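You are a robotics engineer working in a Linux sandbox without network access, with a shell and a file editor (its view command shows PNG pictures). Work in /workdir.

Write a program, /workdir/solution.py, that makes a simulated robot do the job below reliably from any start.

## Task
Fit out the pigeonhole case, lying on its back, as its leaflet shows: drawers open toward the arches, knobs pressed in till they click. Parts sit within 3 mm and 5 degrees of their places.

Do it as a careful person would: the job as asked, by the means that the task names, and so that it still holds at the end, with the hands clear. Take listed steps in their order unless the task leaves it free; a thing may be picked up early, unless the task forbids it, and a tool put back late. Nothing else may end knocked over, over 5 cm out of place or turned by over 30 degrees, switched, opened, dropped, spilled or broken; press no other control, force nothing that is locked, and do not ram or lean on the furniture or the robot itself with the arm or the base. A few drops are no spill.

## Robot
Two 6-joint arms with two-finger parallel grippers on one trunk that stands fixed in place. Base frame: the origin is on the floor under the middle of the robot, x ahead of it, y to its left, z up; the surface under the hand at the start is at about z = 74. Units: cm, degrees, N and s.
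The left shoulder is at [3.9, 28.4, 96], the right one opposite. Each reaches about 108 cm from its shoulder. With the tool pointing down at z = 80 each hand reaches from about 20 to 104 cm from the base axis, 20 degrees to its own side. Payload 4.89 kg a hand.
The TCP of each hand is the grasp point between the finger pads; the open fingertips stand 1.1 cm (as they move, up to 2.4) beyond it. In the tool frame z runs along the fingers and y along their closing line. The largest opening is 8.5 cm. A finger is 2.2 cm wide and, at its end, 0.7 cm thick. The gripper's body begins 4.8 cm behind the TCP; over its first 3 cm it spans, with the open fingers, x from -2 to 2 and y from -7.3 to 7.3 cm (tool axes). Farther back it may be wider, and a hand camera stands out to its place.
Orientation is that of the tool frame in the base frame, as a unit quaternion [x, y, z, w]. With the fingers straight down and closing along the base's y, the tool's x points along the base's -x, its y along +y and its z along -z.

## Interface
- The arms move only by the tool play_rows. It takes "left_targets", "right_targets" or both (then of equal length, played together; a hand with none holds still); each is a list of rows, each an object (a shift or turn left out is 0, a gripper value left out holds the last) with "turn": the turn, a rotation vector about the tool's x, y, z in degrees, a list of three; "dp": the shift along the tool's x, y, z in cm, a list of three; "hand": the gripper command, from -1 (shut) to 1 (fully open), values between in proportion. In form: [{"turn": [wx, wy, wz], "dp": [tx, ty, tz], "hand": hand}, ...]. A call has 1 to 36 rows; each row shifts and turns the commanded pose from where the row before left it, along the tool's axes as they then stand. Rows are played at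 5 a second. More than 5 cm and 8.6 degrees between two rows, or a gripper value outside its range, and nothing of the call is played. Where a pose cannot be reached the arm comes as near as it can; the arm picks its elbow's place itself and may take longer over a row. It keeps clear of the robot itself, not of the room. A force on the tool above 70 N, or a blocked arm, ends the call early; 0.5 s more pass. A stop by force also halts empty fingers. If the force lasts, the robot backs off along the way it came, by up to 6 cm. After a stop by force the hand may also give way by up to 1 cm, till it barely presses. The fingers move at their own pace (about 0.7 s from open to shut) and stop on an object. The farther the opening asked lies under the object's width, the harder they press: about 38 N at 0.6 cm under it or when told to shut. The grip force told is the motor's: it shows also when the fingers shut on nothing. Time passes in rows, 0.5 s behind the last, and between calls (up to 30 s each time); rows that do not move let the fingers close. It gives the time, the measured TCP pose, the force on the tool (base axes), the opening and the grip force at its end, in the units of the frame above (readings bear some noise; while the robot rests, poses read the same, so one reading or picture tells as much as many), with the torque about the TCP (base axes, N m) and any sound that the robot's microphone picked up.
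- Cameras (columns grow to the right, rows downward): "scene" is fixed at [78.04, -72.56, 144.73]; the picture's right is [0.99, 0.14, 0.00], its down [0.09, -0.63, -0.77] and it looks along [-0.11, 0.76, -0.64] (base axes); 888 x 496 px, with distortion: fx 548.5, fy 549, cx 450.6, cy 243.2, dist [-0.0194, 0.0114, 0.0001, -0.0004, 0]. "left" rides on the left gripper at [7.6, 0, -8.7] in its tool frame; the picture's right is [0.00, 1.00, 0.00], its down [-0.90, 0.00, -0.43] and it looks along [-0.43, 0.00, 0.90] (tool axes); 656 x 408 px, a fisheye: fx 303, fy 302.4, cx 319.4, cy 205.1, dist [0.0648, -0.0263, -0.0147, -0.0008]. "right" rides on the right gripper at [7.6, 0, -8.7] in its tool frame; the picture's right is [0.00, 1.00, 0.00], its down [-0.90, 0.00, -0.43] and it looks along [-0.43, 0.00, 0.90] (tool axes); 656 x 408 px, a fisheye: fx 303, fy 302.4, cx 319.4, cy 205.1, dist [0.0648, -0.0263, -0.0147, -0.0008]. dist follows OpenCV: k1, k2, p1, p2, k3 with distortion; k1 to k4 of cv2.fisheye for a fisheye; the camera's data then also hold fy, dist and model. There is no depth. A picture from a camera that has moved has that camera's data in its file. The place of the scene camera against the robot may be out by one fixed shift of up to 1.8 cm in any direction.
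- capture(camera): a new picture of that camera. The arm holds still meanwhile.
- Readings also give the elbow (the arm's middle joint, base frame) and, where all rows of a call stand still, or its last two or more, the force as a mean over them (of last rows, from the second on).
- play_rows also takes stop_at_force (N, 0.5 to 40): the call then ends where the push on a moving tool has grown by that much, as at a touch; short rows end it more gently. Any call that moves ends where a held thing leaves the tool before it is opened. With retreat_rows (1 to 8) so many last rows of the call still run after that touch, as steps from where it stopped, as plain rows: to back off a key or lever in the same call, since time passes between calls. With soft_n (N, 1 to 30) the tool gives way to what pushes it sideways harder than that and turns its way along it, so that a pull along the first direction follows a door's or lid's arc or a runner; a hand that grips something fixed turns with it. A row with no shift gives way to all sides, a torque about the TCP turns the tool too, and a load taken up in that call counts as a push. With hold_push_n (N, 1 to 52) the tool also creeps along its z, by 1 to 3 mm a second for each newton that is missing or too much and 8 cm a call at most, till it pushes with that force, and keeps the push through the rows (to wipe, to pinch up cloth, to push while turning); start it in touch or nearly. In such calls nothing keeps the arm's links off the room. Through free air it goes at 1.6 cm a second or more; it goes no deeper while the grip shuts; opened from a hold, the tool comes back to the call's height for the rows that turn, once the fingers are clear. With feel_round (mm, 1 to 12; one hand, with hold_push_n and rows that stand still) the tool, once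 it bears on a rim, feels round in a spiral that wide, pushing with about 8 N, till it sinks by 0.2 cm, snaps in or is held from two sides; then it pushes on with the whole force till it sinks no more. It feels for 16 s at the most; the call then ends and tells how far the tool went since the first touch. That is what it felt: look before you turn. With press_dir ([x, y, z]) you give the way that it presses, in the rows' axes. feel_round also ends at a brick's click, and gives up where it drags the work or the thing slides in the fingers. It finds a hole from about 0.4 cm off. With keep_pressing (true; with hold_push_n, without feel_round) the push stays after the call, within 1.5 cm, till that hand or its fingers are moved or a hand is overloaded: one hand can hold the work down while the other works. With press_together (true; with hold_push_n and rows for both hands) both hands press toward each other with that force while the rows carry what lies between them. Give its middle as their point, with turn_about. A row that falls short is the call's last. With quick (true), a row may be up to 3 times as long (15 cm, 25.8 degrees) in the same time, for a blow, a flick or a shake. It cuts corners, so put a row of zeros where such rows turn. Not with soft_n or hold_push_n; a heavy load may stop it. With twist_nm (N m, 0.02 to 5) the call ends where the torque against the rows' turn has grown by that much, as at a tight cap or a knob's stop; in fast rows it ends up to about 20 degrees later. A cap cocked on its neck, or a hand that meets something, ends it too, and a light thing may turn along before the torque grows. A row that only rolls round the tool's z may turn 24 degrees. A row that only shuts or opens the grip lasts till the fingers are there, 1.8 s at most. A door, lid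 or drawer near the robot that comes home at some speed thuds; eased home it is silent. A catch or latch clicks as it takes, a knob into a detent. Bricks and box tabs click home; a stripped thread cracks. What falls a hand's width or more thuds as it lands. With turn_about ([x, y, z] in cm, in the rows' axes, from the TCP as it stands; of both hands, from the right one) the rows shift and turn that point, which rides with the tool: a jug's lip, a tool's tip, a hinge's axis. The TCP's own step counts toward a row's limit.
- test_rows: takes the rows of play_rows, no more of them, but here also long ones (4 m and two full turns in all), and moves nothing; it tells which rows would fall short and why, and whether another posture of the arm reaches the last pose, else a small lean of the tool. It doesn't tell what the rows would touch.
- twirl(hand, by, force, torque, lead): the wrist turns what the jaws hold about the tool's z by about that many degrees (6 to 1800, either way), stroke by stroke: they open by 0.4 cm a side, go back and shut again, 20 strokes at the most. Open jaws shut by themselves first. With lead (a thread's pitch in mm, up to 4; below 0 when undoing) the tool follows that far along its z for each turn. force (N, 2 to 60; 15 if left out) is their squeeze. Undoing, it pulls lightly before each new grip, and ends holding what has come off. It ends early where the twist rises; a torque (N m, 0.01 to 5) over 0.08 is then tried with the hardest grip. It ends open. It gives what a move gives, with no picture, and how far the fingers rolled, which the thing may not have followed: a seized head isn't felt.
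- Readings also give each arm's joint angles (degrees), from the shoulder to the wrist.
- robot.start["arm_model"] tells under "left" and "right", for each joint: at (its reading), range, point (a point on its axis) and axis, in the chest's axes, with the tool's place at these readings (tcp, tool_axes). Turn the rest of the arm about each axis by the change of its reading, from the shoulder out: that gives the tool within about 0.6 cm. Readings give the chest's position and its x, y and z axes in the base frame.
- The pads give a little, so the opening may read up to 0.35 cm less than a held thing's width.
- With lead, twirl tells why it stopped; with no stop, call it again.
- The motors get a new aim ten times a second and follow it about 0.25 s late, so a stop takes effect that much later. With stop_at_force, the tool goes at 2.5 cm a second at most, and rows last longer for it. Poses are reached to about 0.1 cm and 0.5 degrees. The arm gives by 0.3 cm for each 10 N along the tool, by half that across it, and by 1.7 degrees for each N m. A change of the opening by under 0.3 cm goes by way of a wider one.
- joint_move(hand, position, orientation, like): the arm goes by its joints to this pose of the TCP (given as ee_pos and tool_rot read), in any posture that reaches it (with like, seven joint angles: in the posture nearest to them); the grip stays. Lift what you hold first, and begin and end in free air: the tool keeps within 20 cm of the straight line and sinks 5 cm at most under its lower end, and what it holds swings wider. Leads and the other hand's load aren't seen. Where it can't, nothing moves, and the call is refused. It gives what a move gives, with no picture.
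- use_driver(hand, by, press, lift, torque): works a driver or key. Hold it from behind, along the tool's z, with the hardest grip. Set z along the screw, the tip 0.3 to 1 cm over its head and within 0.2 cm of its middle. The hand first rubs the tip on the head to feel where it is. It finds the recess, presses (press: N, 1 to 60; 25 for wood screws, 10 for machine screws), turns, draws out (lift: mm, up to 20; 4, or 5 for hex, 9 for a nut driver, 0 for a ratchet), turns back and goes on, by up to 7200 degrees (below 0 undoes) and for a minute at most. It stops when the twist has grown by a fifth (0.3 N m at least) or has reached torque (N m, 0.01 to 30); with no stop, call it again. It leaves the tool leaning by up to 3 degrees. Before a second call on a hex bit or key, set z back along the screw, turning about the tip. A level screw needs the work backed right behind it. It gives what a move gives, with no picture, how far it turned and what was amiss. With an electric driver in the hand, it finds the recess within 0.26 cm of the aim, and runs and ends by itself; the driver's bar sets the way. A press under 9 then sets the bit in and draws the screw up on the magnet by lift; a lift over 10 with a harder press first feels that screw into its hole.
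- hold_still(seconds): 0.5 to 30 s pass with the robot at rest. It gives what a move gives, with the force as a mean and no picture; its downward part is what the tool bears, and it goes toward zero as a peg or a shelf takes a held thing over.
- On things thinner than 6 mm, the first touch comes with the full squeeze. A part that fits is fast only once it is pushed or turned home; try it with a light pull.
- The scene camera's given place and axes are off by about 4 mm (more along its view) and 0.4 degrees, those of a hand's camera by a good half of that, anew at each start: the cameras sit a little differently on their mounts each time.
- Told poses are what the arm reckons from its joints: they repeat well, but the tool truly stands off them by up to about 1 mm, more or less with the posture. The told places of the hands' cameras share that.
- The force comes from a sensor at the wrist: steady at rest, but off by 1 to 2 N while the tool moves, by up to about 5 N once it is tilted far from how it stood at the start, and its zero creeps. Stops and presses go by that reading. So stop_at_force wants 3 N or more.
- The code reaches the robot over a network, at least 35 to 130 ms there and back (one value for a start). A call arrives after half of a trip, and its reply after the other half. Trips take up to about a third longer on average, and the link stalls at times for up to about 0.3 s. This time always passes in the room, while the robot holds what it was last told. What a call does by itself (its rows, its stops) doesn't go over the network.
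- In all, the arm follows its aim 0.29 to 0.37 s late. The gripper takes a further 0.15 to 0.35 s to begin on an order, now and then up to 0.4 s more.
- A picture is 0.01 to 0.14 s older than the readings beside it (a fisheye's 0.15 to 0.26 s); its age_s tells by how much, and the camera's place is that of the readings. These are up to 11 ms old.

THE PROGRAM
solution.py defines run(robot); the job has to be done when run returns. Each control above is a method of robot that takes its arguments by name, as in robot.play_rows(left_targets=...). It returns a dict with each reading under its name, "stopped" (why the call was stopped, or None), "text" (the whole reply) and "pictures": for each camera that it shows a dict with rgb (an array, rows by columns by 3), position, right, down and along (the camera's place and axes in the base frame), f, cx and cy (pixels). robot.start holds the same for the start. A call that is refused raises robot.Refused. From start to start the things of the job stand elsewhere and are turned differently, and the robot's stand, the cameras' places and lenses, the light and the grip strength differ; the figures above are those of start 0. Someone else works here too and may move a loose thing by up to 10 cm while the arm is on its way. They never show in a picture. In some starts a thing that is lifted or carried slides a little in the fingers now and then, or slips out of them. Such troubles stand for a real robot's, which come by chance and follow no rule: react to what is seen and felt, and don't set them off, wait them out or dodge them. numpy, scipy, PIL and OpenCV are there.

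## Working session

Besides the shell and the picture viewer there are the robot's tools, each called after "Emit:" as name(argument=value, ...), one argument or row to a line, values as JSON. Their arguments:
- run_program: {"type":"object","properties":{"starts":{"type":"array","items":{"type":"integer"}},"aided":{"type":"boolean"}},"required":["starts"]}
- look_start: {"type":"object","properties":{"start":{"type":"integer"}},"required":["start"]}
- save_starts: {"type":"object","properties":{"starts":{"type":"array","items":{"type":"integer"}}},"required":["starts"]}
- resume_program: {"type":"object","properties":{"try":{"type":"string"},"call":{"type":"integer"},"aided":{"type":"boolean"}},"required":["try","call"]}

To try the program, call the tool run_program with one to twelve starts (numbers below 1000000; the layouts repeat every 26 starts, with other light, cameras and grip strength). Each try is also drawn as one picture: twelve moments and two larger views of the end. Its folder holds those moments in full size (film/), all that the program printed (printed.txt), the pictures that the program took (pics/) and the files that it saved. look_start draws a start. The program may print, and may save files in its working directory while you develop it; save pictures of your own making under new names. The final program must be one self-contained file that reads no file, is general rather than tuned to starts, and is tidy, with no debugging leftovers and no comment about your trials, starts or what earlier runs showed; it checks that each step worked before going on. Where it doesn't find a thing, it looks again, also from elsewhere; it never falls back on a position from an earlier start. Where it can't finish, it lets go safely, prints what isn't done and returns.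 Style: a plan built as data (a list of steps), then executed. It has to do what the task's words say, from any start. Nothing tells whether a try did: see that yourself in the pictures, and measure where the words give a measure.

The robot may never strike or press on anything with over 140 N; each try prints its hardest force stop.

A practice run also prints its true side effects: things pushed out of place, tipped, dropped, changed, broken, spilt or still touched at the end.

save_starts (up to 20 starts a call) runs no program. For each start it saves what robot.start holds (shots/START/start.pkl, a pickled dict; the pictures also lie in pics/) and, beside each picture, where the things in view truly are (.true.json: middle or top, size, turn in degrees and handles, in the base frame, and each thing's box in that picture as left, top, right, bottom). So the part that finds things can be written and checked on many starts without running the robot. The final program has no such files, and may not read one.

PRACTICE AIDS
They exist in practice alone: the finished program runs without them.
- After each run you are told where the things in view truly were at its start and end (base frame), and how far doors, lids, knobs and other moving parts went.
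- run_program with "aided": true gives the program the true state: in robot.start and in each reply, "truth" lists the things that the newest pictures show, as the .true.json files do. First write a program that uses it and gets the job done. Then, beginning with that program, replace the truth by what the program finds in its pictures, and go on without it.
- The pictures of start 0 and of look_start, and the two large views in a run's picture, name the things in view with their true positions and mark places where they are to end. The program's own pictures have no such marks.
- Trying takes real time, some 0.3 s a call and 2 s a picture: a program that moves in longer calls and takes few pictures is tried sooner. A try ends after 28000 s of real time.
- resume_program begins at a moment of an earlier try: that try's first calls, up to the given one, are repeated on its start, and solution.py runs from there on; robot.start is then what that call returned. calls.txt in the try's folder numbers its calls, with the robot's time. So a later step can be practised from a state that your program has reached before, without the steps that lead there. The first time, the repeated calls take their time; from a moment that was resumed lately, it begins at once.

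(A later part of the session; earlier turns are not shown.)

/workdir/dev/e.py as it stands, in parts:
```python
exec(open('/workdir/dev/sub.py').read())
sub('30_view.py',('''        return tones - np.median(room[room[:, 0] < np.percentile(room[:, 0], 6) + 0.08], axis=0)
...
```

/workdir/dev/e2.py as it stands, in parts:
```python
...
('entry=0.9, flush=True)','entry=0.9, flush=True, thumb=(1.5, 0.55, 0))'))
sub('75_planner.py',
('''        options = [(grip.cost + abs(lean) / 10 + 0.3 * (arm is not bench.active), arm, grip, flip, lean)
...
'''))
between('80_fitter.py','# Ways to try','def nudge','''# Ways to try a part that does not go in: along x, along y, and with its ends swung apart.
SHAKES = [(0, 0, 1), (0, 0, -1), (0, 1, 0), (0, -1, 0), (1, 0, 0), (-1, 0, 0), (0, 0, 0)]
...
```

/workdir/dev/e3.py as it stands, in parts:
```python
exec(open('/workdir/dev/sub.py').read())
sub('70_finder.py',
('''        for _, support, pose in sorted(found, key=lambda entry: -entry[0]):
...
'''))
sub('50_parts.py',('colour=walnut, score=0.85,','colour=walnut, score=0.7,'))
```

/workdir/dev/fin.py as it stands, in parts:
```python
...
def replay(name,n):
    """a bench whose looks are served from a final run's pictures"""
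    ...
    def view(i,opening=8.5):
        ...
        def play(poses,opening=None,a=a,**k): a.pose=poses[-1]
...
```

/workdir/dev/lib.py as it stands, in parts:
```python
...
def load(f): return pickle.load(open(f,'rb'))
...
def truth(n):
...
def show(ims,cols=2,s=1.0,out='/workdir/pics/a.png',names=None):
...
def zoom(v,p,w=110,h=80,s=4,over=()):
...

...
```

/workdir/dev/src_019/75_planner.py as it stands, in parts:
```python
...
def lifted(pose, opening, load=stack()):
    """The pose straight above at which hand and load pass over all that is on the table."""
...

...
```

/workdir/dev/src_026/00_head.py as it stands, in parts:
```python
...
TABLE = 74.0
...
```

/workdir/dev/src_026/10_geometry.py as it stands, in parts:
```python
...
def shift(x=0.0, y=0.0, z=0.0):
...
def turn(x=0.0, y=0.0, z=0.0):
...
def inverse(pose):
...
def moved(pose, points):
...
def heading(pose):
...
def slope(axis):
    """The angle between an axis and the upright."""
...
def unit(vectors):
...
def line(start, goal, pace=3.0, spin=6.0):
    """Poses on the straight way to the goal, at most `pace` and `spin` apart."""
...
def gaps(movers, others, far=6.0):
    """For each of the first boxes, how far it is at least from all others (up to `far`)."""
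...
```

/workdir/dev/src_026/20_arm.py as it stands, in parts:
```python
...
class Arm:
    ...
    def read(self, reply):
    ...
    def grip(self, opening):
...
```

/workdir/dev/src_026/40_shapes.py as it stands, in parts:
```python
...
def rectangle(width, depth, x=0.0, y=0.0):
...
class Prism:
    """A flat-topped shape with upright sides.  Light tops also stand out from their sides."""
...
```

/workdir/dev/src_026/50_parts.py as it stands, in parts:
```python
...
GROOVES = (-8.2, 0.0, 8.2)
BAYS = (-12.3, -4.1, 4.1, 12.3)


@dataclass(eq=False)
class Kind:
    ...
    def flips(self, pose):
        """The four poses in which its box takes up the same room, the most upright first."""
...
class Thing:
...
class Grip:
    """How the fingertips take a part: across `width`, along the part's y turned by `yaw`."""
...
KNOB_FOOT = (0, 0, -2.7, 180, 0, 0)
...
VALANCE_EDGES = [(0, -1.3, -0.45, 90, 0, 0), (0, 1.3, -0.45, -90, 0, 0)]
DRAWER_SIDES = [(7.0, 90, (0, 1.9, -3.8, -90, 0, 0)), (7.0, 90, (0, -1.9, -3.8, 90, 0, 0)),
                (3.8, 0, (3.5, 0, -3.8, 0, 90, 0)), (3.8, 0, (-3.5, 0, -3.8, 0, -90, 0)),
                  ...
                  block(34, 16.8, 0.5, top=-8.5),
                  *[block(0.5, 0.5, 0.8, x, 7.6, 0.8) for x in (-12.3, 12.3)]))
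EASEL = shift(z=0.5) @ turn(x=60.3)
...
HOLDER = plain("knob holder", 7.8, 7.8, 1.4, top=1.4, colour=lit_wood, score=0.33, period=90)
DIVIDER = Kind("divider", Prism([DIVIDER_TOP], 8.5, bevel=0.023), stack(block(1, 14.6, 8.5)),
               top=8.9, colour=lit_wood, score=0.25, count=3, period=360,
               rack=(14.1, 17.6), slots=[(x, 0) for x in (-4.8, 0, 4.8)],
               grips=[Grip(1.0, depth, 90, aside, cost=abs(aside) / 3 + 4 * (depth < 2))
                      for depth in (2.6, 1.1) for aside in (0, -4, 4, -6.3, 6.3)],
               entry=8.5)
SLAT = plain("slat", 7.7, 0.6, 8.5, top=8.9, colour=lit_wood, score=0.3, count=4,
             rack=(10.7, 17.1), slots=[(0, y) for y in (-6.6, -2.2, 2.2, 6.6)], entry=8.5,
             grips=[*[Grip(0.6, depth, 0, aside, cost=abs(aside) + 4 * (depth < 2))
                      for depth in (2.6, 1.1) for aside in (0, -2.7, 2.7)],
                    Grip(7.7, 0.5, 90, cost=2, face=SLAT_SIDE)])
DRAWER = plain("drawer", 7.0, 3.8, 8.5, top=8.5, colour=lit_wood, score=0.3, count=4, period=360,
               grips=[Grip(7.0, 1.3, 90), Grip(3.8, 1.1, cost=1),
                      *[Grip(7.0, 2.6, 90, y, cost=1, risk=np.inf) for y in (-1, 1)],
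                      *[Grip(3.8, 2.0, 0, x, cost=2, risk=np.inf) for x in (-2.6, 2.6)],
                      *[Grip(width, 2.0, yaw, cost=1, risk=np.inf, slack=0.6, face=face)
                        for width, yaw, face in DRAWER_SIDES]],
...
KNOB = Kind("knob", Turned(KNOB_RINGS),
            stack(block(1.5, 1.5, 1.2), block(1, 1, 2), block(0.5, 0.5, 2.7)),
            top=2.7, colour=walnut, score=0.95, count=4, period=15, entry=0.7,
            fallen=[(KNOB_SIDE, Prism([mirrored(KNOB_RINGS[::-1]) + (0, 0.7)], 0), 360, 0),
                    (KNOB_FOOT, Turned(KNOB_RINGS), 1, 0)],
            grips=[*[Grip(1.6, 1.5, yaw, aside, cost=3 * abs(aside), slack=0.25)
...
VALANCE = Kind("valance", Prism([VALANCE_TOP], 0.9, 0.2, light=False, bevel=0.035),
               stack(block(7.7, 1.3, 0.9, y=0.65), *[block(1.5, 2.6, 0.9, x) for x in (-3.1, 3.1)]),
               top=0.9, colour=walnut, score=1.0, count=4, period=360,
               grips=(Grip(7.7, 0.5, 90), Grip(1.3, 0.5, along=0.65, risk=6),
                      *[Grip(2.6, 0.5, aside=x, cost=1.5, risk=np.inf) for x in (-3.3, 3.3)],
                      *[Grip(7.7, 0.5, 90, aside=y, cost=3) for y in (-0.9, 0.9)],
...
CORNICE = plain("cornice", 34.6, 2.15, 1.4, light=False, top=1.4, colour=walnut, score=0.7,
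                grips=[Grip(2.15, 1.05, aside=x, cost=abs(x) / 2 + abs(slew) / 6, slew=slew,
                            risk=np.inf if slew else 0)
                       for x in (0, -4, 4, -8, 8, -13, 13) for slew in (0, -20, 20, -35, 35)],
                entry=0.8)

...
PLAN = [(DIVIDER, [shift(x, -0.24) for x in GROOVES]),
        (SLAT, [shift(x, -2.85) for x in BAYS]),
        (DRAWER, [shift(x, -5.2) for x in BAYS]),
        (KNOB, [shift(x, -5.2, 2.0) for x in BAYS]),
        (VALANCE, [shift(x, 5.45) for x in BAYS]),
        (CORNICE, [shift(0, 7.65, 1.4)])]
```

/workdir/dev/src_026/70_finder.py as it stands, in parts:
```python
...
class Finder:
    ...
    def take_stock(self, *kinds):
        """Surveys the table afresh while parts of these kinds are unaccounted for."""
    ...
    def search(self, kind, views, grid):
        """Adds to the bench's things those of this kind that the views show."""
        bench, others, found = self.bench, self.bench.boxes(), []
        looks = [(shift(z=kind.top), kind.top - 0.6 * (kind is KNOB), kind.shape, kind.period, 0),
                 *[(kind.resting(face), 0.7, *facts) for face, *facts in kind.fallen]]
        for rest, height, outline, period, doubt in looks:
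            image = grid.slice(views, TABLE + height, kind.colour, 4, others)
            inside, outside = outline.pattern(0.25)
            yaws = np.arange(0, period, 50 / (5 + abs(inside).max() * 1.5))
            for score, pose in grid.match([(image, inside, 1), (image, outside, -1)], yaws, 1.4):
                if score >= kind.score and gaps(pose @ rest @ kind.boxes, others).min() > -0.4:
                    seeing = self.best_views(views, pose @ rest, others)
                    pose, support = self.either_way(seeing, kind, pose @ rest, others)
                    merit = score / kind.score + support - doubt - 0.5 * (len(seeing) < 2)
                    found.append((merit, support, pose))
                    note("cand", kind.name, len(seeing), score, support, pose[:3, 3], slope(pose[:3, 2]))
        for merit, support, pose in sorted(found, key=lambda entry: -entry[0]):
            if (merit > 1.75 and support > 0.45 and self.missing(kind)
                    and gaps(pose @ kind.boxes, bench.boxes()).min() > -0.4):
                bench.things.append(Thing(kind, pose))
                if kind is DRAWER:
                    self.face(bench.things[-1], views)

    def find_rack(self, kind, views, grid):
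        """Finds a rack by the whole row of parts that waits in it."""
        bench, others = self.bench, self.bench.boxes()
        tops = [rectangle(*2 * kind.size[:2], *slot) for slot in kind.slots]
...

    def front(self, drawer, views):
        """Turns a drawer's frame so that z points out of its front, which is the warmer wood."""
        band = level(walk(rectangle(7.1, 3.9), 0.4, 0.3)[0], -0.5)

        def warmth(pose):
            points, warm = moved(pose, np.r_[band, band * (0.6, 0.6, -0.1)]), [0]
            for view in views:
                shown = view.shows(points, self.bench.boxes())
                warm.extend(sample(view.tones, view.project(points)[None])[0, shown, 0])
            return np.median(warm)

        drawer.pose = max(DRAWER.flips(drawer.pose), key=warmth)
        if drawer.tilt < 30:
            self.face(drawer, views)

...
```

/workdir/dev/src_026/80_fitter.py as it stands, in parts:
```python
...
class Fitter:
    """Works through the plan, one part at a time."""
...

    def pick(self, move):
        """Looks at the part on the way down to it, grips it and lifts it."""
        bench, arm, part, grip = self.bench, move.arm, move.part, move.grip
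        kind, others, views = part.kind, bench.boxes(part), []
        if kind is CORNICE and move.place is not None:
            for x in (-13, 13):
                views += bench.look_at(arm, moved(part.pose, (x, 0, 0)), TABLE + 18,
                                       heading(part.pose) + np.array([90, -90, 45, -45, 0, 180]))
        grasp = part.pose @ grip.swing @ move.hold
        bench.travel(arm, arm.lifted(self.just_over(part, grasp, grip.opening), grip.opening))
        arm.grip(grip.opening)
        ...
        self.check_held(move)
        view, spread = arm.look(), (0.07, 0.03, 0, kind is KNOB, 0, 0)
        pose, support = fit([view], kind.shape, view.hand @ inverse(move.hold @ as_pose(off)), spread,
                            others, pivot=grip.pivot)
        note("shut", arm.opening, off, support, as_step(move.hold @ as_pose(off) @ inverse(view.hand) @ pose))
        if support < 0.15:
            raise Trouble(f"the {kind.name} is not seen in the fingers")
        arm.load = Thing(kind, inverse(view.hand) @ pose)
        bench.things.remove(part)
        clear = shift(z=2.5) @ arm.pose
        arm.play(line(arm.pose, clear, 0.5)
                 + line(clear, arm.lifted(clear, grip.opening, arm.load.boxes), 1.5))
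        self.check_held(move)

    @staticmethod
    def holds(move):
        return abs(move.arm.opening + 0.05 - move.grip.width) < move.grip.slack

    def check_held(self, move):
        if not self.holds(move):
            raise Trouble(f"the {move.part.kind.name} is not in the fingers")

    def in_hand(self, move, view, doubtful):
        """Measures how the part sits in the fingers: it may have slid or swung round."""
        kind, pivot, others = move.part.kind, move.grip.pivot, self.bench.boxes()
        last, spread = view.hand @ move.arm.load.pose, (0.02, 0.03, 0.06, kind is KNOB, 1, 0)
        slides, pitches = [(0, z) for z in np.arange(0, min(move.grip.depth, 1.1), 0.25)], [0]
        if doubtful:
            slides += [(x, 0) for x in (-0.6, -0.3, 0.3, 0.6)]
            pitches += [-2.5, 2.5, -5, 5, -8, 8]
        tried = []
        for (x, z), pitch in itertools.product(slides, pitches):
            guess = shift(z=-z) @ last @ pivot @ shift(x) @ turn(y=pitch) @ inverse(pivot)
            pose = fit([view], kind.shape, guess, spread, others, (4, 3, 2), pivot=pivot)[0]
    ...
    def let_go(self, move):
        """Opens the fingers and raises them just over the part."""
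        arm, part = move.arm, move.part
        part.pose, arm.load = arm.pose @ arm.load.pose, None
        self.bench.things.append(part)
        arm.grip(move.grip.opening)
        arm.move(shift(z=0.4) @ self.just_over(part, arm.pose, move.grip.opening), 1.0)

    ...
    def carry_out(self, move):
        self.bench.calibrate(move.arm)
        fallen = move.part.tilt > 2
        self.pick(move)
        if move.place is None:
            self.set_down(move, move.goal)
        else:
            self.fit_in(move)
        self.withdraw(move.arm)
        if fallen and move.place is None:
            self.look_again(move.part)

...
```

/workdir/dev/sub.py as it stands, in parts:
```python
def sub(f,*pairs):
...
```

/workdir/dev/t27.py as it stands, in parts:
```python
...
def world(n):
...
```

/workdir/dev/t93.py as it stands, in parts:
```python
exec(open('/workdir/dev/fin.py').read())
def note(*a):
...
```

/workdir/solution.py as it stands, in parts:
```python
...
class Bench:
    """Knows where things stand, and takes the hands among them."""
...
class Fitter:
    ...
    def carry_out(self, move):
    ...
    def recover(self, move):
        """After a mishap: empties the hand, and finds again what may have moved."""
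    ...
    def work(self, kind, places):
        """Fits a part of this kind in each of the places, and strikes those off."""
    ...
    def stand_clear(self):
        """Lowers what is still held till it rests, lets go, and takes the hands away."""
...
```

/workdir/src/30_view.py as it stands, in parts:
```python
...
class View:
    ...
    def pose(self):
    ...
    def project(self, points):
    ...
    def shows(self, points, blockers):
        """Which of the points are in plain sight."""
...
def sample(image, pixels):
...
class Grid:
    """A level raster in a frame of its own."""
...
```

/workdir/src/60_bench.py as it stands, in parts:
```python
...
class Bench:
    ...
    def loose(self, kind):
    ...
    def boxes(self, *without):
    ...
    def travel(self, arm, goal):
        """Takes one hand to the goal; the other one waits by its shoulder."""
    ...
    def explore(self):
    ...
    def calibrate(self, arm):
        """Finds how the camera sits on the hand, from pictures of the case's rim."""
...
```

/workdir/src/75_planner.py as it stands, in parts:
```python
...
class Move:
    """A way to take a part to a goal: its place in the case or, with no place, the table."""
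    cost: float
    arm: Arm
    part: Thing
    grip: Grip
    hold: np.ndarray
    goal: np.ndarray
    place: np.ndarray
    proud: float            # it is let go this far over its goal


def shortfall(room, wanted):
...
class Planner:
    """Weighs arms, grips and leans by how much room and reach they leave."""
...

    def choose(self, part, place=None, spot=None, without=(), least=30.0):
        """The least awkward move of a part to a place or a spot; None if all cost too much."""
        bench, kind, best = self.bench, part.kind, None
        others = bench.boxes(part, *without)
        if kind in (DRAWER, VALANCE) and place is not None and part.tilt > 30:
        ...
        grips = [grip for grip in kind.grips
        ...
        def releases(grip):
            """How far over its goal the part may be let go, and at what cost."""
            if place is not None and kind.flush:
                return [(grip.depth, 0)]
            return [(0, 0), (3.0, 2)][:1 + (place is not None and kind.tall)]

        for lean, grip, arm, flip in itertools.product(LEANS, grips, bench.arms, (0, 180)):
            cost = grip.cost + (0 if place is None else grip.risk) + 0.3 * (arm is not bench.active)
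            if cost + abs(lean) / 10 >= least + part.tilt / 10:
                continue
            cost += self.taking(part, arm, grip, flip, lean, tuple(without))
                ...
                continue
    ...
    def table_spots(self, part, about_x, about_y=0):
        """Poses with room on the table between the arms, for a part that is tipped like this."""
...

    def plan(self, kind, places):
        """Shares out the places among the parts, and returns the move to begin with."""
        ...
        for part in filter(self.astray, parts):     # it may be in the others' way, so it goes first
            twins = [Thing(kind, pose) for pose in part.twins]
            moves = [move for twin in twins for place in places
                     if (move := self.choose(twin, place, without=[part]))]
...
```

```bash
cd /workdir && for d in runs/0{18,19,21,22,23,24}_*; do grep -h "trouble" $d/notes.txt 2>/dev/null | sed 's/.*trouble //' | sort | uniq -c | awk -v d=${d#runs/} '{$1=$1; printf "%s: %s\n", d, $0}'; done | sed 's/the //; s/_start/_/' | cut -c1-70 | paste - - | head -60; grep -h -o -E "\| [a-z].{10,60}" runs/02[1-4]_*/notes.txt | sed 's/[0-9.-]\+/N/g' | sort | uniq -c | sort -rn | head
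```

```text
018_1: 1 valance stands proud	018_15: 1 divider does not go in
018_15: 1 divider is not where it was	018_3: 6 slat does not go in
019_15: 2 cornice is not in the fingers	019_15: 1 right hand did not get where it was sent
019_15: 1 valance is not where it was	019_19: 1 knob is not in the fingers
019_19: 5 knob is not where it was	019_2: 1 slat is not in the fingers
019_22: 6 knob is not where it was	019_25: 6 no clear way for left hand
019_4: 1 slat is not in the fingers	019_4: 1 slat is not where it was
019_7: 2 no clear way for left hand	019_7: 1 left hand did not get where it was sent
021_27: 1 divider does not go in	021_27: 1 divider is not in the fingers
021_29: 1 cornice is not where it was	021_31: 1 drawer is not in the fingers
021_31: 1 slat is not in the fingers	021_39: 1 valance is not in the fingers
021_40: 1 valance is not where it was	021_44: 1 valance is not where it was
021_49: 1 knob does not go in	021_49: 4 knob is not where it was
021_50: 1 valance is not where it was	022_28: 1 knob is not seen in the fingers
022_30: 1 slat is not in its place	022_30: 1 slat is not in the fingers
022_32: 1 drawer is not in the fingers	022_33: 15 no clear way for right hand
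022_33: 1 valance does not go in	022_33: 1 valance is not in its place
022_35: 1 cornice is not where it was	022_38: 1 cornice is not where it was
022_45: 1 slat is not in the fingers	022_45: 2 valance is not in the fingers
022_49: 1 knob is not where it was	022_51: 1 cornice is not in the fingers
022_51: 1 valance is not in the fingers	023_55: 1 drawer is not in the fingers
023_55: 1 valance is not where it was	023_56: 1 knob is not seen in the fingers
023_56: 1 valance is not where it was	023_57: 1 knob is not where it was
023_67: 1 right hand did not get where it was sent	023_69: 1 drawer is not in the fingers
023_69: 1 slat is not in the fingers	023_73: 1 cornice is not in the fingers
023_73: 1 slat is not in the fingers	024_0: 1 right hand did not get where it was sent
024_1: 1 valance is not in the fingers	024_10: 1 right hand did not get where it was sent
024_2: 1 right hand did not get where it was sent	024_2: 1 valance is not in the fingers
024_3: 1 right hand did not get where it was sent	024_5: 2 right hand did not get where it was sent
024_7: 1 no clear way for right hand	
    432 | stops so far: N
     17 | hardest press of base, trunk or arm so far: N N | stops so f
      6 | stopped in row N (right hand): the arm was blocked (forearm 
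      2 | stopped in row N (right hand): the held thing left the tool; 
      1 | stops so far: N | stopped in row N (right hand): the held th
      1 | stops so far: N | stopped in row N (right hand): the arm was
      1 | stopped in row N (right hand): the held thing left the tool;
      1 | stopped in row N (right hand): the arm was blocked; the comm
      1 | stopped in row N (right hand): the arm was blocked (hand on 
      1 | stopped in row N (right hand): the arm was blocked (forearm o
```

```bash
cd /workdir && export OMP_NUM_THREADS=1 && python - <<'EOF'
exec(open('/workdir/dev/sub.py').read())
sub('75_planner.py',("""            if place is not None and kind.flush:
                return [(grip.depth, 0)]
""","""            if place is not None and kind.flush:
                return [(grip.depth, 0)]
            if grip.face == KNOB_FOOT:      # laid on its side, the fingertips stand out under it
                return [(0.3, 0)]
"""))
EOF
python dev/t91.py | tail -12; python dev/fin.py 3 0.9 026_start81:162,164,166,168,169,171
```

```text
[62.67 -5.03 74.74] [-0.98  0.02 -0.17] None [11.   8.3]
[66.67 -5.1  74.74] [-0.68  0.71 -0.17] 5.3 []
[66.6  -9.1  74.74] [ 0.98 -0.02 -0.17] None []
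[66.6  -9.1  74.74] [-0.71 -0.68 -0.17] None [10.8  8.1]
[70.67 -5.17 74.74] [ 0.02  0.98 -0.17] 5.3 []
[70.67 -5.17 74.74] [ 0.68 -0.71 -0.17] None [4. 4.]
[38.67 -4.61 74.74] [ 0.68 -0.71 -0.17] 11.0 []
[ 66.53 -13.1   74.74] [-0.02 -0.98 -0.17] 5.3 [4.2 4. ]
[38.6  -8.61 74.74] [ 0.02  0.98 -0.17] 8.1 []
[ 66.46 -17.1   74.74] [-0.71 -0.68 -0.17] None []
[34.67 -4.54 74.74] [ 0.71  0.68 -0.17] 6.5 []
[34.67 -4.54 74.74] [-0.02 -0.98 -0.17] 5.3 [4.2 4. ]
```

View /workdir/pics/a.png

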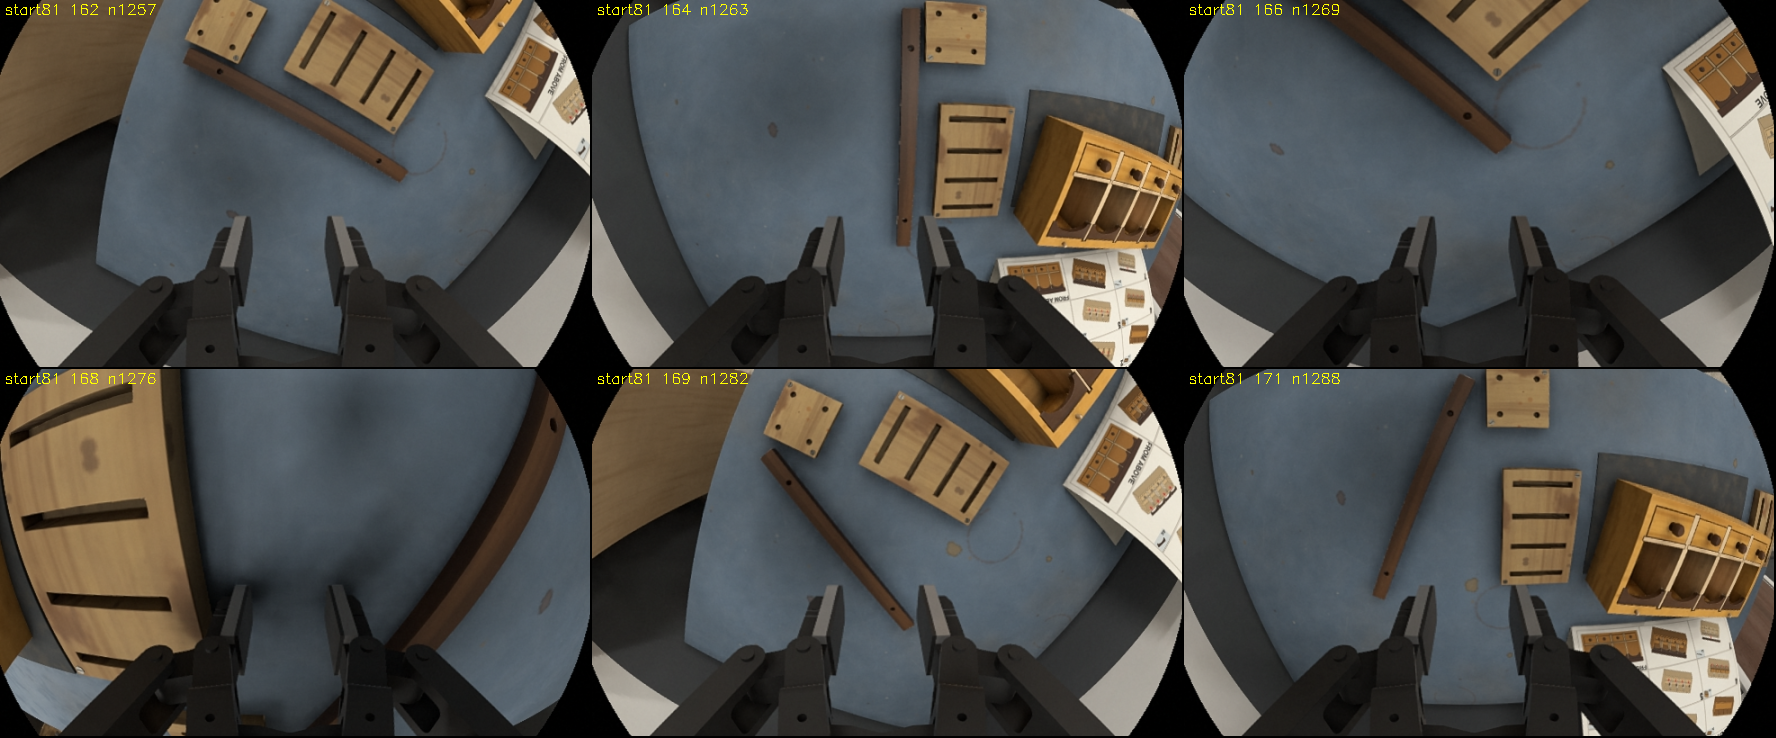

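```bash
cd /workdir && export OMP_NUM_THREADS=1 && cat > dev/t95.py <<'EOF'
exec(open('/workdir/dev/fin.py').read())
def note(*a):
    if LOUD: print(*a)
LOUD=False
b=replay('026_start81',81);b.explore();f=Fitter(b);f.finder.take_stock(DIVIDER, SLAT, DRAWER, HOLDER, CORNICE, VALANCE, KNOB)
c=b.loose(CORNICE)[0];print(c.pose[:3,3],heading(c.pose));V0=b.views[:]
for K,pl in PLAN[:5]:
    for t,p in zip(b.loose(K),pl): t.pose=b.case.pose@p;t.fitted=True
b.things.remove(c);LOUD=True
pickle.dump(dict(things=[(t.kind.name,t.pose,t.fitted,t.kind.boxes) for t in b.things],table=b.table,length=b.length,mounts=[a.mount for a in b.arms],c=c.pose),open('/workdir/dev/s81.pkl','wb'))
for ids in (range(162,166),range(169,173)):
    V=[b.view(i,3.55) for i in ids]
    f.finder.search(CORNICE,V,Grid(shift(*c.pose[:2,3],TABLE),(-35,35),(-35,35),0.2))
    k=b.loose(CORNICE)[0];print(k.pose[:3,3],k.tilt,heading(k.pose));b.things.remove(k)
show([zoom(b.view(i,3.55),k.pose[:3,3],150,100,2,[(CORNICE.shape,k.pose)]) for i in (160,161,166,167,168,173)],3)
EOF
python dev/t95.py
```

```text
[ 90.85 -23.49  75.4 ] 40.07899992360621
cand cornice 4 1.7777183 0.9000999000999002 [ 88.61 -20.51  75.4 ] 0.0
[ 88.61 -20.51  75.4 ] 0.0 43.89930350118224
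cand cornice 4 1.4952707 0.9569569569569569 [ 93.21 -27.02  75.62] 0.0
[ 93.21 -27.02  75.62] 0.0 18.773252222595595
```

View /workdir/pics/a.png

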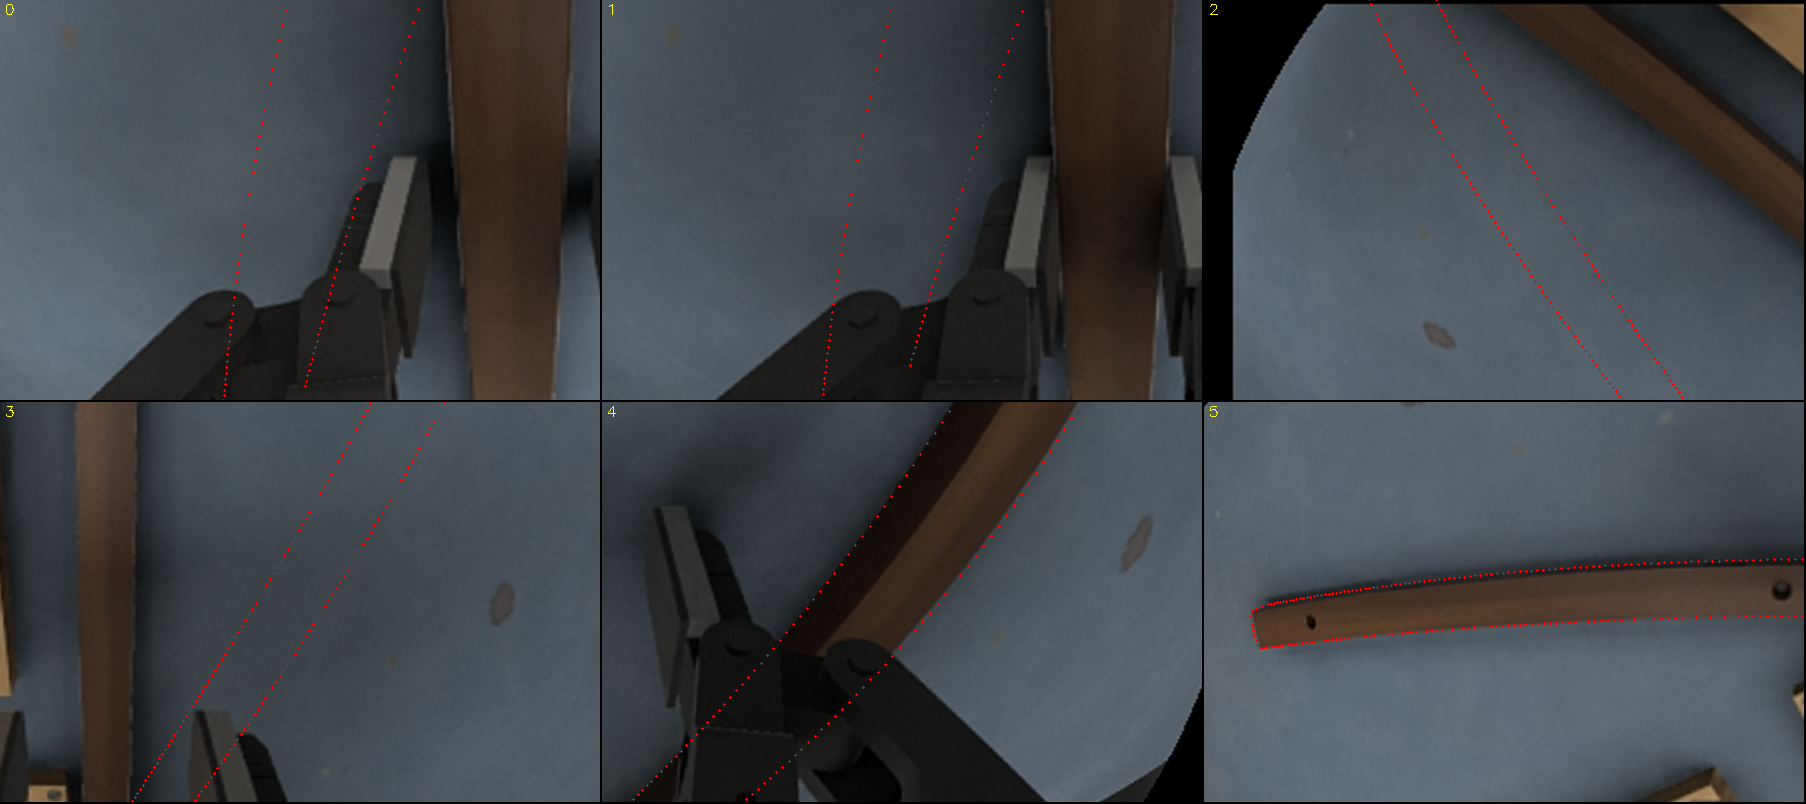

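```bash
cd /workdir && export OMP_NUM_THREADS=1 && cat > dev/t96.py <<'EOF'
exec(open('/workdir/dev/t95.py').read().split("for ids in")[0])
print({t['name'] for n in range(26) for t in truth(n)})
print([t for n in range(26) for t in truth(n) if 'corn' in t['name']][:2])
def holes(pose,views):
    out=[]
    for view in views:
        for x in (-12.3,12.3):
            pts=moved(pose,[(x+d,0,-1.4) for d in (0,-0.9,0.9)])
            facing=-unit(view.eye-pts[0])@pose[:3,2]
            if facing>0.3 and view.shows(pts,b.boxes()).all():
                l=sample(view.tones,view.project(pts)[None])[0,:,2]
                out.append((round(float(facing),2),round(float(l[1:].min()-l[0]),2)))
    return out
print('upright',holes(CORNICE.flips(c.pose)[-1],V0))
for ids in (range(162,166),range(169,173)):
    V=[b.view(i,3.55) for i in ids]
    f.finder.search(CORNICE,V,Grid(shift(*c.pose[:2,3],TABLE),(-35,35),(-35,35),0.2))
    k=b.loose(CORNICE)[0];b.things.remove(k)
    print(holes(CORNICE.flips(k.pose)[-1],V))
show([zoom(b.view(i,3.55),moved(k.pose,(x,0,0)),45,35,6,[(CORNICE.shape,k.pose)][:0]) for i in (173,174,169) for x in (-15,15)],3)
EOF
python dev/t96.py
```

```text
[ 90.85 -23.49  75.4 ] 40.07899992360621
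{'shelf slat', 'grooved divider', 'stamp drawer', 'arched valance', 'pigeonhole case'}
[]
upright [(0.77, 0.03), (0.71, -0.01), (0.61, 0.08), (0.59, -0.0), (0.74, 0.05), (0.77, -0.09), (0.7, -0.02), (0.89, -0.04), (0.73, -0.04), (0.93, -0.01), (0.9, -0.03), (0.77, -0.04), (0.82, 0.0), (0.66, -0.01), (0.82, -0.03), (0.56, -0.02), (0.53, 0.01), (0.38, -0.07), (0.67, -0.06), (0.57, -0.03)]
cand cornice 4 1.7777183 0.9000999000999002 [ 88.61 -20.51  75.4 ] 0.0
[(0.89, 1.2), (0.97, 0.92), (0.72, 1.3), (0.91, 1.72), (0.84, 1.36), (0.99, 0.56), (0.69, 1.96), (0.98, 0.85)]
cand cornice 4 1.4952707 0.9569569569569569 [ 93.21 -27.02  75.62] 0.0
[(0.8, 0.93), (0.93, 1.82), (0.91, 1.36), (0.96, 1.51), (0.82, 1.22), (0.99, 0.77), (0.64, 0.49), (0.62, 0.59)]
```

View /workdir/pics/a.png

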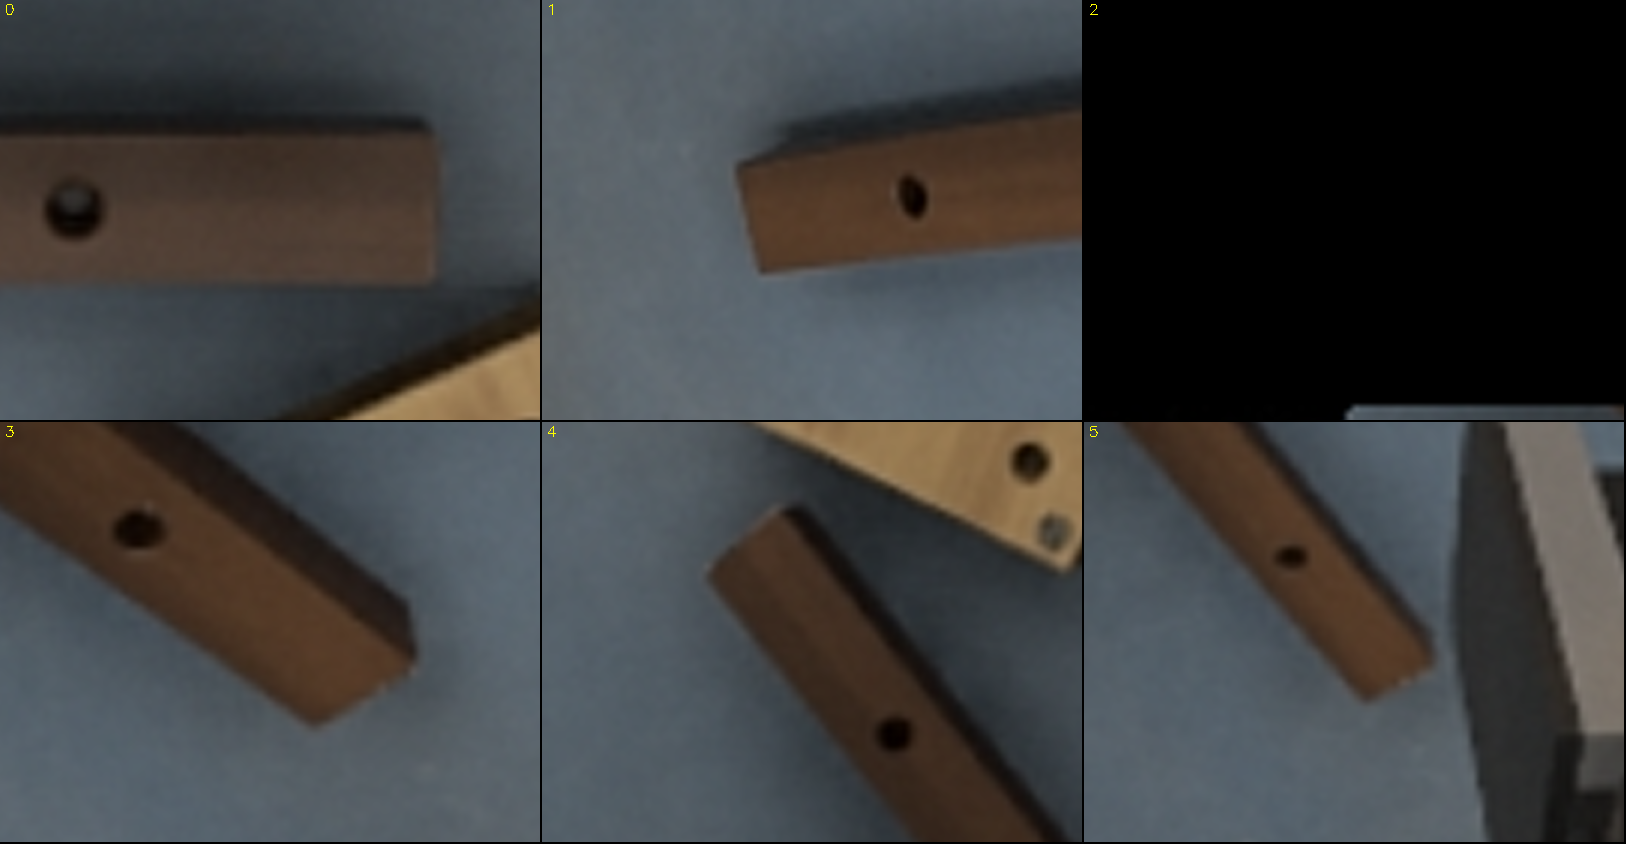

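```bash
cd /workdir && export OMP_NUM_THREADS=1 && cp -r src dev/src_027a && python - <<'EOF'
exec(open('/workdir/dev/sub.py').read())
sub('50_parts.py',("""DRAWER_SIDES = [""","""CORNICE_SIDE = (0, -1.075, -0.7, 90, 0, 0)
CORNICE_FACES = [(2.15, 1.05, (0,) * 6), (1.4, 1.3, CORNICE_SIDE), (2.15, 1.05, (0, 0, -1.4, 180, 0, 0))]
DRAWER_SIDES = ["""),
("""                grips=[Grip(2.15, 1.05, aside=x, cost=abs(x) / 2 + abs(slew) / 6, slew=slew,
                            risk=np.inf if slew else 0)
                       for x in (0, -4, 4, -8, 8, -13, 13) for slew in (0, -20, 20, -35, 35)],
                entry=0.8)""","""                grips=[Grip(width, depth, aside=x, cost=abs(x) / 2 + abs(slew) / 6, slew=slew,
                            risk=np.inf if slew or any(face) else 0, face=face)
                       for width, depth, face in CORNICE_FACES
                       for x in (0, -4, 4, -8, 8, -13, 13) for slew in (0, -20, 20, -35, 35)],
                entry=0.8, fallen=[(CORNICE_SIDE, Prism([rectangle(34.6, 1.6)], 0), 180, 0.2)])"""))
sub('70_finder.py',("""                    self.face(bench.things[-1], views)

    def find_rack""","""                    self.face(bench.things[-1], views)
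                elif kind is CORNICE:
                    self.underside(bench.things[-1], views)

    def find_rack"""),
("""    def front(self, drawer, views):""","""    def underside(self, cornice, views):
        \"\"\"Turns the cornice's frame so that the side with the two holes is its bottom.\"\"\"
        def darkness(pose):
            found = []
            for view, x in itertools.product(views, DOWELS):
                points = moved(pose, [(x + beside, 0, -1.4) for beside in (0, -0.9, 0.9)])
                if (unit(points[0] - view.eye) @ pose[:3, 2] > 0.3
                        and view.shows(points, self.bench.boxes(cornice)).all()):
                    hole, *wood = sample(view.tones, view.project(points)[None])[0, :, 2]
                    found.append(min(wood) - hole)
            note("holes", slope(pose[:3, 2]), np.array(found))
            return np.median(found or 0)

        other = cornice.pose @ shift(z=-1.4) @ turn(y=180)
        if darkness(other) > max(darkness(cornice.pose), 0.25):
            cornice.pose = other

    def front(self, drawer, views):"""))
sub('50_parts.py',("BAYS = (-12.3, -4.1, 4.1, 12.3)\n","BAYS = (-12.3, -4.1, 4.1, 12.3)\nDOWELS = (-12.3, 12.3)\n"),("0.8) for x in (-12.3, 12.3)]))","0.8) for x in DOWELS]))"))
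sub('75_planner.py',("""    proud: float            # it is let go this far over its goal
""","""    proud: float            # it is let go this far over its goal
    sequel: "Move" = None   # how the other hand takes it on from there
"""),
("""    def choose(self, part, place=None, spot=None, without=(), least=30.0):""",
"""    def choose(self, part, place=None, spot=None, without=(), least=30.0, allowed=None):"""),
("""            if cost + abs(lean) / 10 >= least + part.tilt / 10:
""","""            if cost + abs(lean) / 10 >= least + part.tilt / 10 or (allowed and not allowed(arm, grip)):
"""),
("""    def plan(self, kind, places):""","""    def hand_to_hand(self, part):
        \"\"\"A move that turns a fallen part by a quarter, as one hand passes it to the other.\"\"\"
        best, least = None, 60
        spots = self.table_spots(part, 90 * (part.tilt > 135))
        for spot, giver, end in itertools.product(spots, self.bench.arms, (1, -1)):
            held = Thing(part.kind, shift(z=17) @ spot @ turn(x=-45))
            second = self.choose(held, None, spot, [part], min(least, 12), lambda arm, grip:
                                 arm is not giver and grip.aside * end < 0 and not grip.slew)
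            first = second and self.choose(part, None, held.pose, (), least - second.cost,
                                           lambda arm, grip: arm is giver and grip.aside * end > 0)
            if first and gaps(*[move.arm.boxes(held.pose @ move.hold, move.grip.opening)
                                for move in (first, second)]).min() > 2:
                first.sequel, second.part = second, part
                least, best = first.cost + second.cost, first
        return best

    def plan(self, kind, places):"""),
("""            twins = [Thing(kind, pose) for pose in part.twins]
""","""            if kind is CORNICE and part.tilt > 60 and (move := self.hand_to_hand(part)):
                return move
            twins = [Thing(kind, pose) for pose in part.twins]
"""))
sub('80_fitter.py',("""    def pick(self, move):
        \"\"\"Looks at the part on the way down to it, grips it and lifts it.\"\"\"
""","""    def take_hold(self, move):
        \"\"\"Looks at the part on the way down to it, and grips it.\"\"\"
"""),
("""        bench.things.remove(part)
        clear = shift(z=2.5) @ arm.pose
        arm.play(line(arm.pose, clear, 0.5)
                 + line(clear, arm.lifted(clear, grip.opening, arm.load.boxes), 1.5))
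        self.check_held(move)
""","""        bench.things.remove(part)

    def lift(self, move):
        arm, clear = move.arm, shift(z=2.5) @ move.arm.pose
        arm.play(line(arm.pose, clear, 0.5)
                 + line(clear, arm.lifted(clear, move.grip.opening, arm.load.boxes), 1.5))
        self.check_held(move)

    def pass_on(self, move):
        \"\"\"Holds the part out for the other hand to take; the hand that is then empty leaves.\"\"\"
        bench, part, empty = self.bench, move.part, move.sequel
        bench.travel(move.arm, move.goal @ inverse(move.arm.load.pose))
        self.check_held(move)
        part.pose, bench.active = move.arm.pose @ move.arm.load.pose, None
        bench.things.append(part)
        try:
            self.take_hold(move.sequel)
            move.arm.load, empty = None, move
        finally:
            bench.things = [thing for thing in bench.things if thing is not part]
            empty.arm.grip(empty.grip.opening)
            empty.arm.move(empty.arm.pose @ shift(z=-5), 1.0)
            bench.travel(empty.arm, empty.arm.rest)
            bench.active, = [arm for arm in bench.arms if arm is not empty.arm]
"""),
("""        self.bench.calibrate(move.arm)
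        fallen = move.part.tilt > 2
        self.pick(move)
""","""        for leg in filter(None, (move.sequel, move)):
            self.bench.calibrate(leg.arm)
        fallen = move.part.tilt > 2
        self.take_hold(move)
        self.lift(move)
        if move.sequel:
            self.pass_on(move)
            move = move.sequel
"""),
("""        arm, part = move.arm, move.part
        if arm.load and self.holds(move):""","""        if move.sequel and move.sequel.arm.load:
            move = move.sequel
        arm, part = move.arm, move.part
        if arm.load and self.holds(move):"""))
EOF
cat > dev/t97.py <<'EOF'
exec(open('/workdir/dev/fin.py').read())
def note(*a): pass
import itertools
for n in map(int,sys.argv[1:]):
    D=load(f'/workdir/dev/found{n}.pkl') if False else None
EOF
cat dev/t27.py
```

```text
exec(open('/workdir/dev/lib.py').read())
def note(*a): pass
def world(n):
    b=bench_of(n);b.things=[];b.unknown=stack();r=0;b.active=b.arms[0]
    for k,p in load(f'/workdir/dev/found{n}.pkl'):
        if k=='rack': kind=Kind('rack',None,stack(block(*(DIVIDER,SLAT)[r].rack,1.9,top=-7)));r+=1
        else: kind=KN[k]
        if kind is DRAWER: p=min([tpose(t) for t in truth(n) if 'drawer' in t['name']],key=lambda q:distance(p,q))
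        b.things.append(Thing(kind,p))
    b.case=b.things[0];return b
if __name__=='__main__':
  for n in map(int,sys.argv[1:]):
    b=world(n);P=Planner(b);o=f'{n}:';T=time.time()
    for kind,places in PLAN:
        o+=' '+kind.name[:3].upper();places=list(places)
        for leg in range(9):
            parts=[t for t in b.things if t.kind is kind and not t.fitted]
            if not parts: break
            try: m=P.plan(kind,places)
            except Trouble: o+=' FAIL';break
            home=m.place is not None
            lean=round(np.degrees(np.arcsin((m.part.pose@m.hold)[2,0])))
            o+=' '+m.arm.name[0]+(f'{lean}' if lean else '')+(f'a{m.grip.aside}' if m.grip.aside else '')+(f's{m.grip.slew}' if m.grip.slew else '')+('L' if any(m.grip.face) else '')+(f'w' if m.grip.width!=kind.grips[0].width else '')+(f'({m.cost:.0f})' if m.cost>2.5 else '')+('' if home else '>')
            b.things.remove(m.part);b.things.append(Thing(kind,m.goal,home));b.active=m.arm
            places=[p for p in places if p is not m.place]
    print(o,f'{time.time()-T:.0f}s',flush=True)
```

```bash
cd /workdir && export OMP_NUM_THREADS=1 && cat > dev/t97.py <<'EOF'
exec(open('/workdir/dev/t27.py').read().split("if __name__")[0])
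def lean(m,p): return round(np.degrees(np.arcsin((p@m.hold)[2,0])))
for n in map(int,sys.argv[1:]):
    b=world(n);P=Planner(b);o=f'{n}:';T=time.time()
    for K,pl in PLAN[:5]:
        for t,p in zip(b.loose(K),pl): t.pose=b.case.pose@p;t.fitted=True
    c=b.loose(CORNICE)[0];c.pose=CORNICE.flips(c.pose)[-1]
    for leg in range(5):
        try: m=P.plan(CORNICE,PLAN[5][1])
        except Trouble as t: o+=' FAIL';break
        o+=f' | {m.arm.name[0]} a{m.grip.aside} s{m.grip.slew} l{lean(m,c.pose)} c{m.cost:.0f}'
        if m.sequel:
            s=m.sequel;o+=f' > a{s.grip.aside} l{lean(s,s.goal)} c{s.cost:.0f} @{s.goal[:2,3].round()} {heading(s.goal):.0f}'
            m=s
        c.pose=m.goal;b.active=m.arm;o+=f' {time.time()-T:.0f}s';T=time.time()
        if m.place is not None: break
    print(o,flush=True)
EOF
(timeout 500 python dev/t97.py 0 1 2 3 > /tmp/a.txt 2>&1 &  timeout 500 python dev/t97.py 4 5 6 7 > /tmp/b.txt 2>&1; wait); cat /tmp/a.txt /tmp/b.txt
```

```text
0: | r a4 s0 l0 c5 > a-4 l0 c4 @[40. 11.] -45 31s | l a-4 s0 l0 c4 > a4 l0 c5 @[49.  2.] 135 24s | r a0 s0 l0 c0 0s
1: | r a4 s0 l0 c5 > a-4 l0 c4 @[ 62. -11.] -45 31s | l a-4 s0 l0 c4 > a4 l0 c5 @[56. -5.] 135 31s | l a0 s0 l0 c0 0s
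2: | r a4 s0 l35 c7 > a-4 l0 c4 @[57.  6.] -44 27s | l a-4 s0 l0 c4 > a4 l0 c5 @[51. 12.] 136 35s | l a0 s0 l0 c0 0s
3: | r a4 s0 l0 c5 > a-4 l0 c4 @[41.  2.] -44 38s | l a-4 s0 l0 c4 > a4 l0 c5 @[58. -9.] 136 37s | r a0 s0 l0 c0 0s
4: | r a4 s0 l20 c6 > a-4 l0 c4 @[53. -2.] -45 27s | l a-4 s0 l0 c4 > a4 l0 c5 @[56. -5.] 135 31s | r a0 s0 l0 c0 0s
5: | r a4 s0 l0 c5 > a-4 l0 c4 @[41.  3.] -45 36s | l a-4 s0 l0 c4 > a4 l0 c5 @[52. -8.] 135 33s | r a0 s0 l0 c0 0s
6: | r a4 s0 l30 c7 > a-4 l10 c5 @[ 41. -35.] -90 29s | r a4 s0 l30 c6 > a-4 l10 c5 @[ 41. -35.] -90 35s | r a0 s0 l0 c0 0s
7: | r a-4 s0 l0 c5 > a4 l0 c4 @[ 31. -20.] -90 41s | r a-4 s0 l10 c5 > a4 l0 c4 @[ 31. -20.] -90 41s | l a0 s0 l20 c2 0s
```

```bash
cd /workdir && cat > dev/hook_flip.py <<'EOF'

def _run(robot):
    bench=Bench(robot);f=Fitter(bench);P=f.planner
    bench.explore();f.finder.take_stock(DIVIDER, SLAT, DRAWER, HOLDER, CORNICE, VALANCE, KNOB)
    for k in range(2):
        c=bench.loose(CORNICE)[0];c.pose=c.pose@shift(z=-1.4)@turn(y=180)
        m=P.plan(CORNICE,list(PLAN[5][1]))
        note('LAY',c.tilt,m.arm.name,m.grip,m.sequel.grip,m.sequel.goal[:3,3])
        try: f.carry_out(m)
        except Trouble as t: note('trouble',t);f.recover(m)
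        note('NOW',bench.loose(CORNICE)[0].tilt)
    try: f.work(CORNICE,list(PLAN[5][1]))
    except Trouble as t: note('STOP',t)
    f.stand_clear()
EOF
cat src/*.py dev/hook.py dev/hook_flip.py > solution.py && python -m py_compile solution.py && echo ok
```

```text
ok
```

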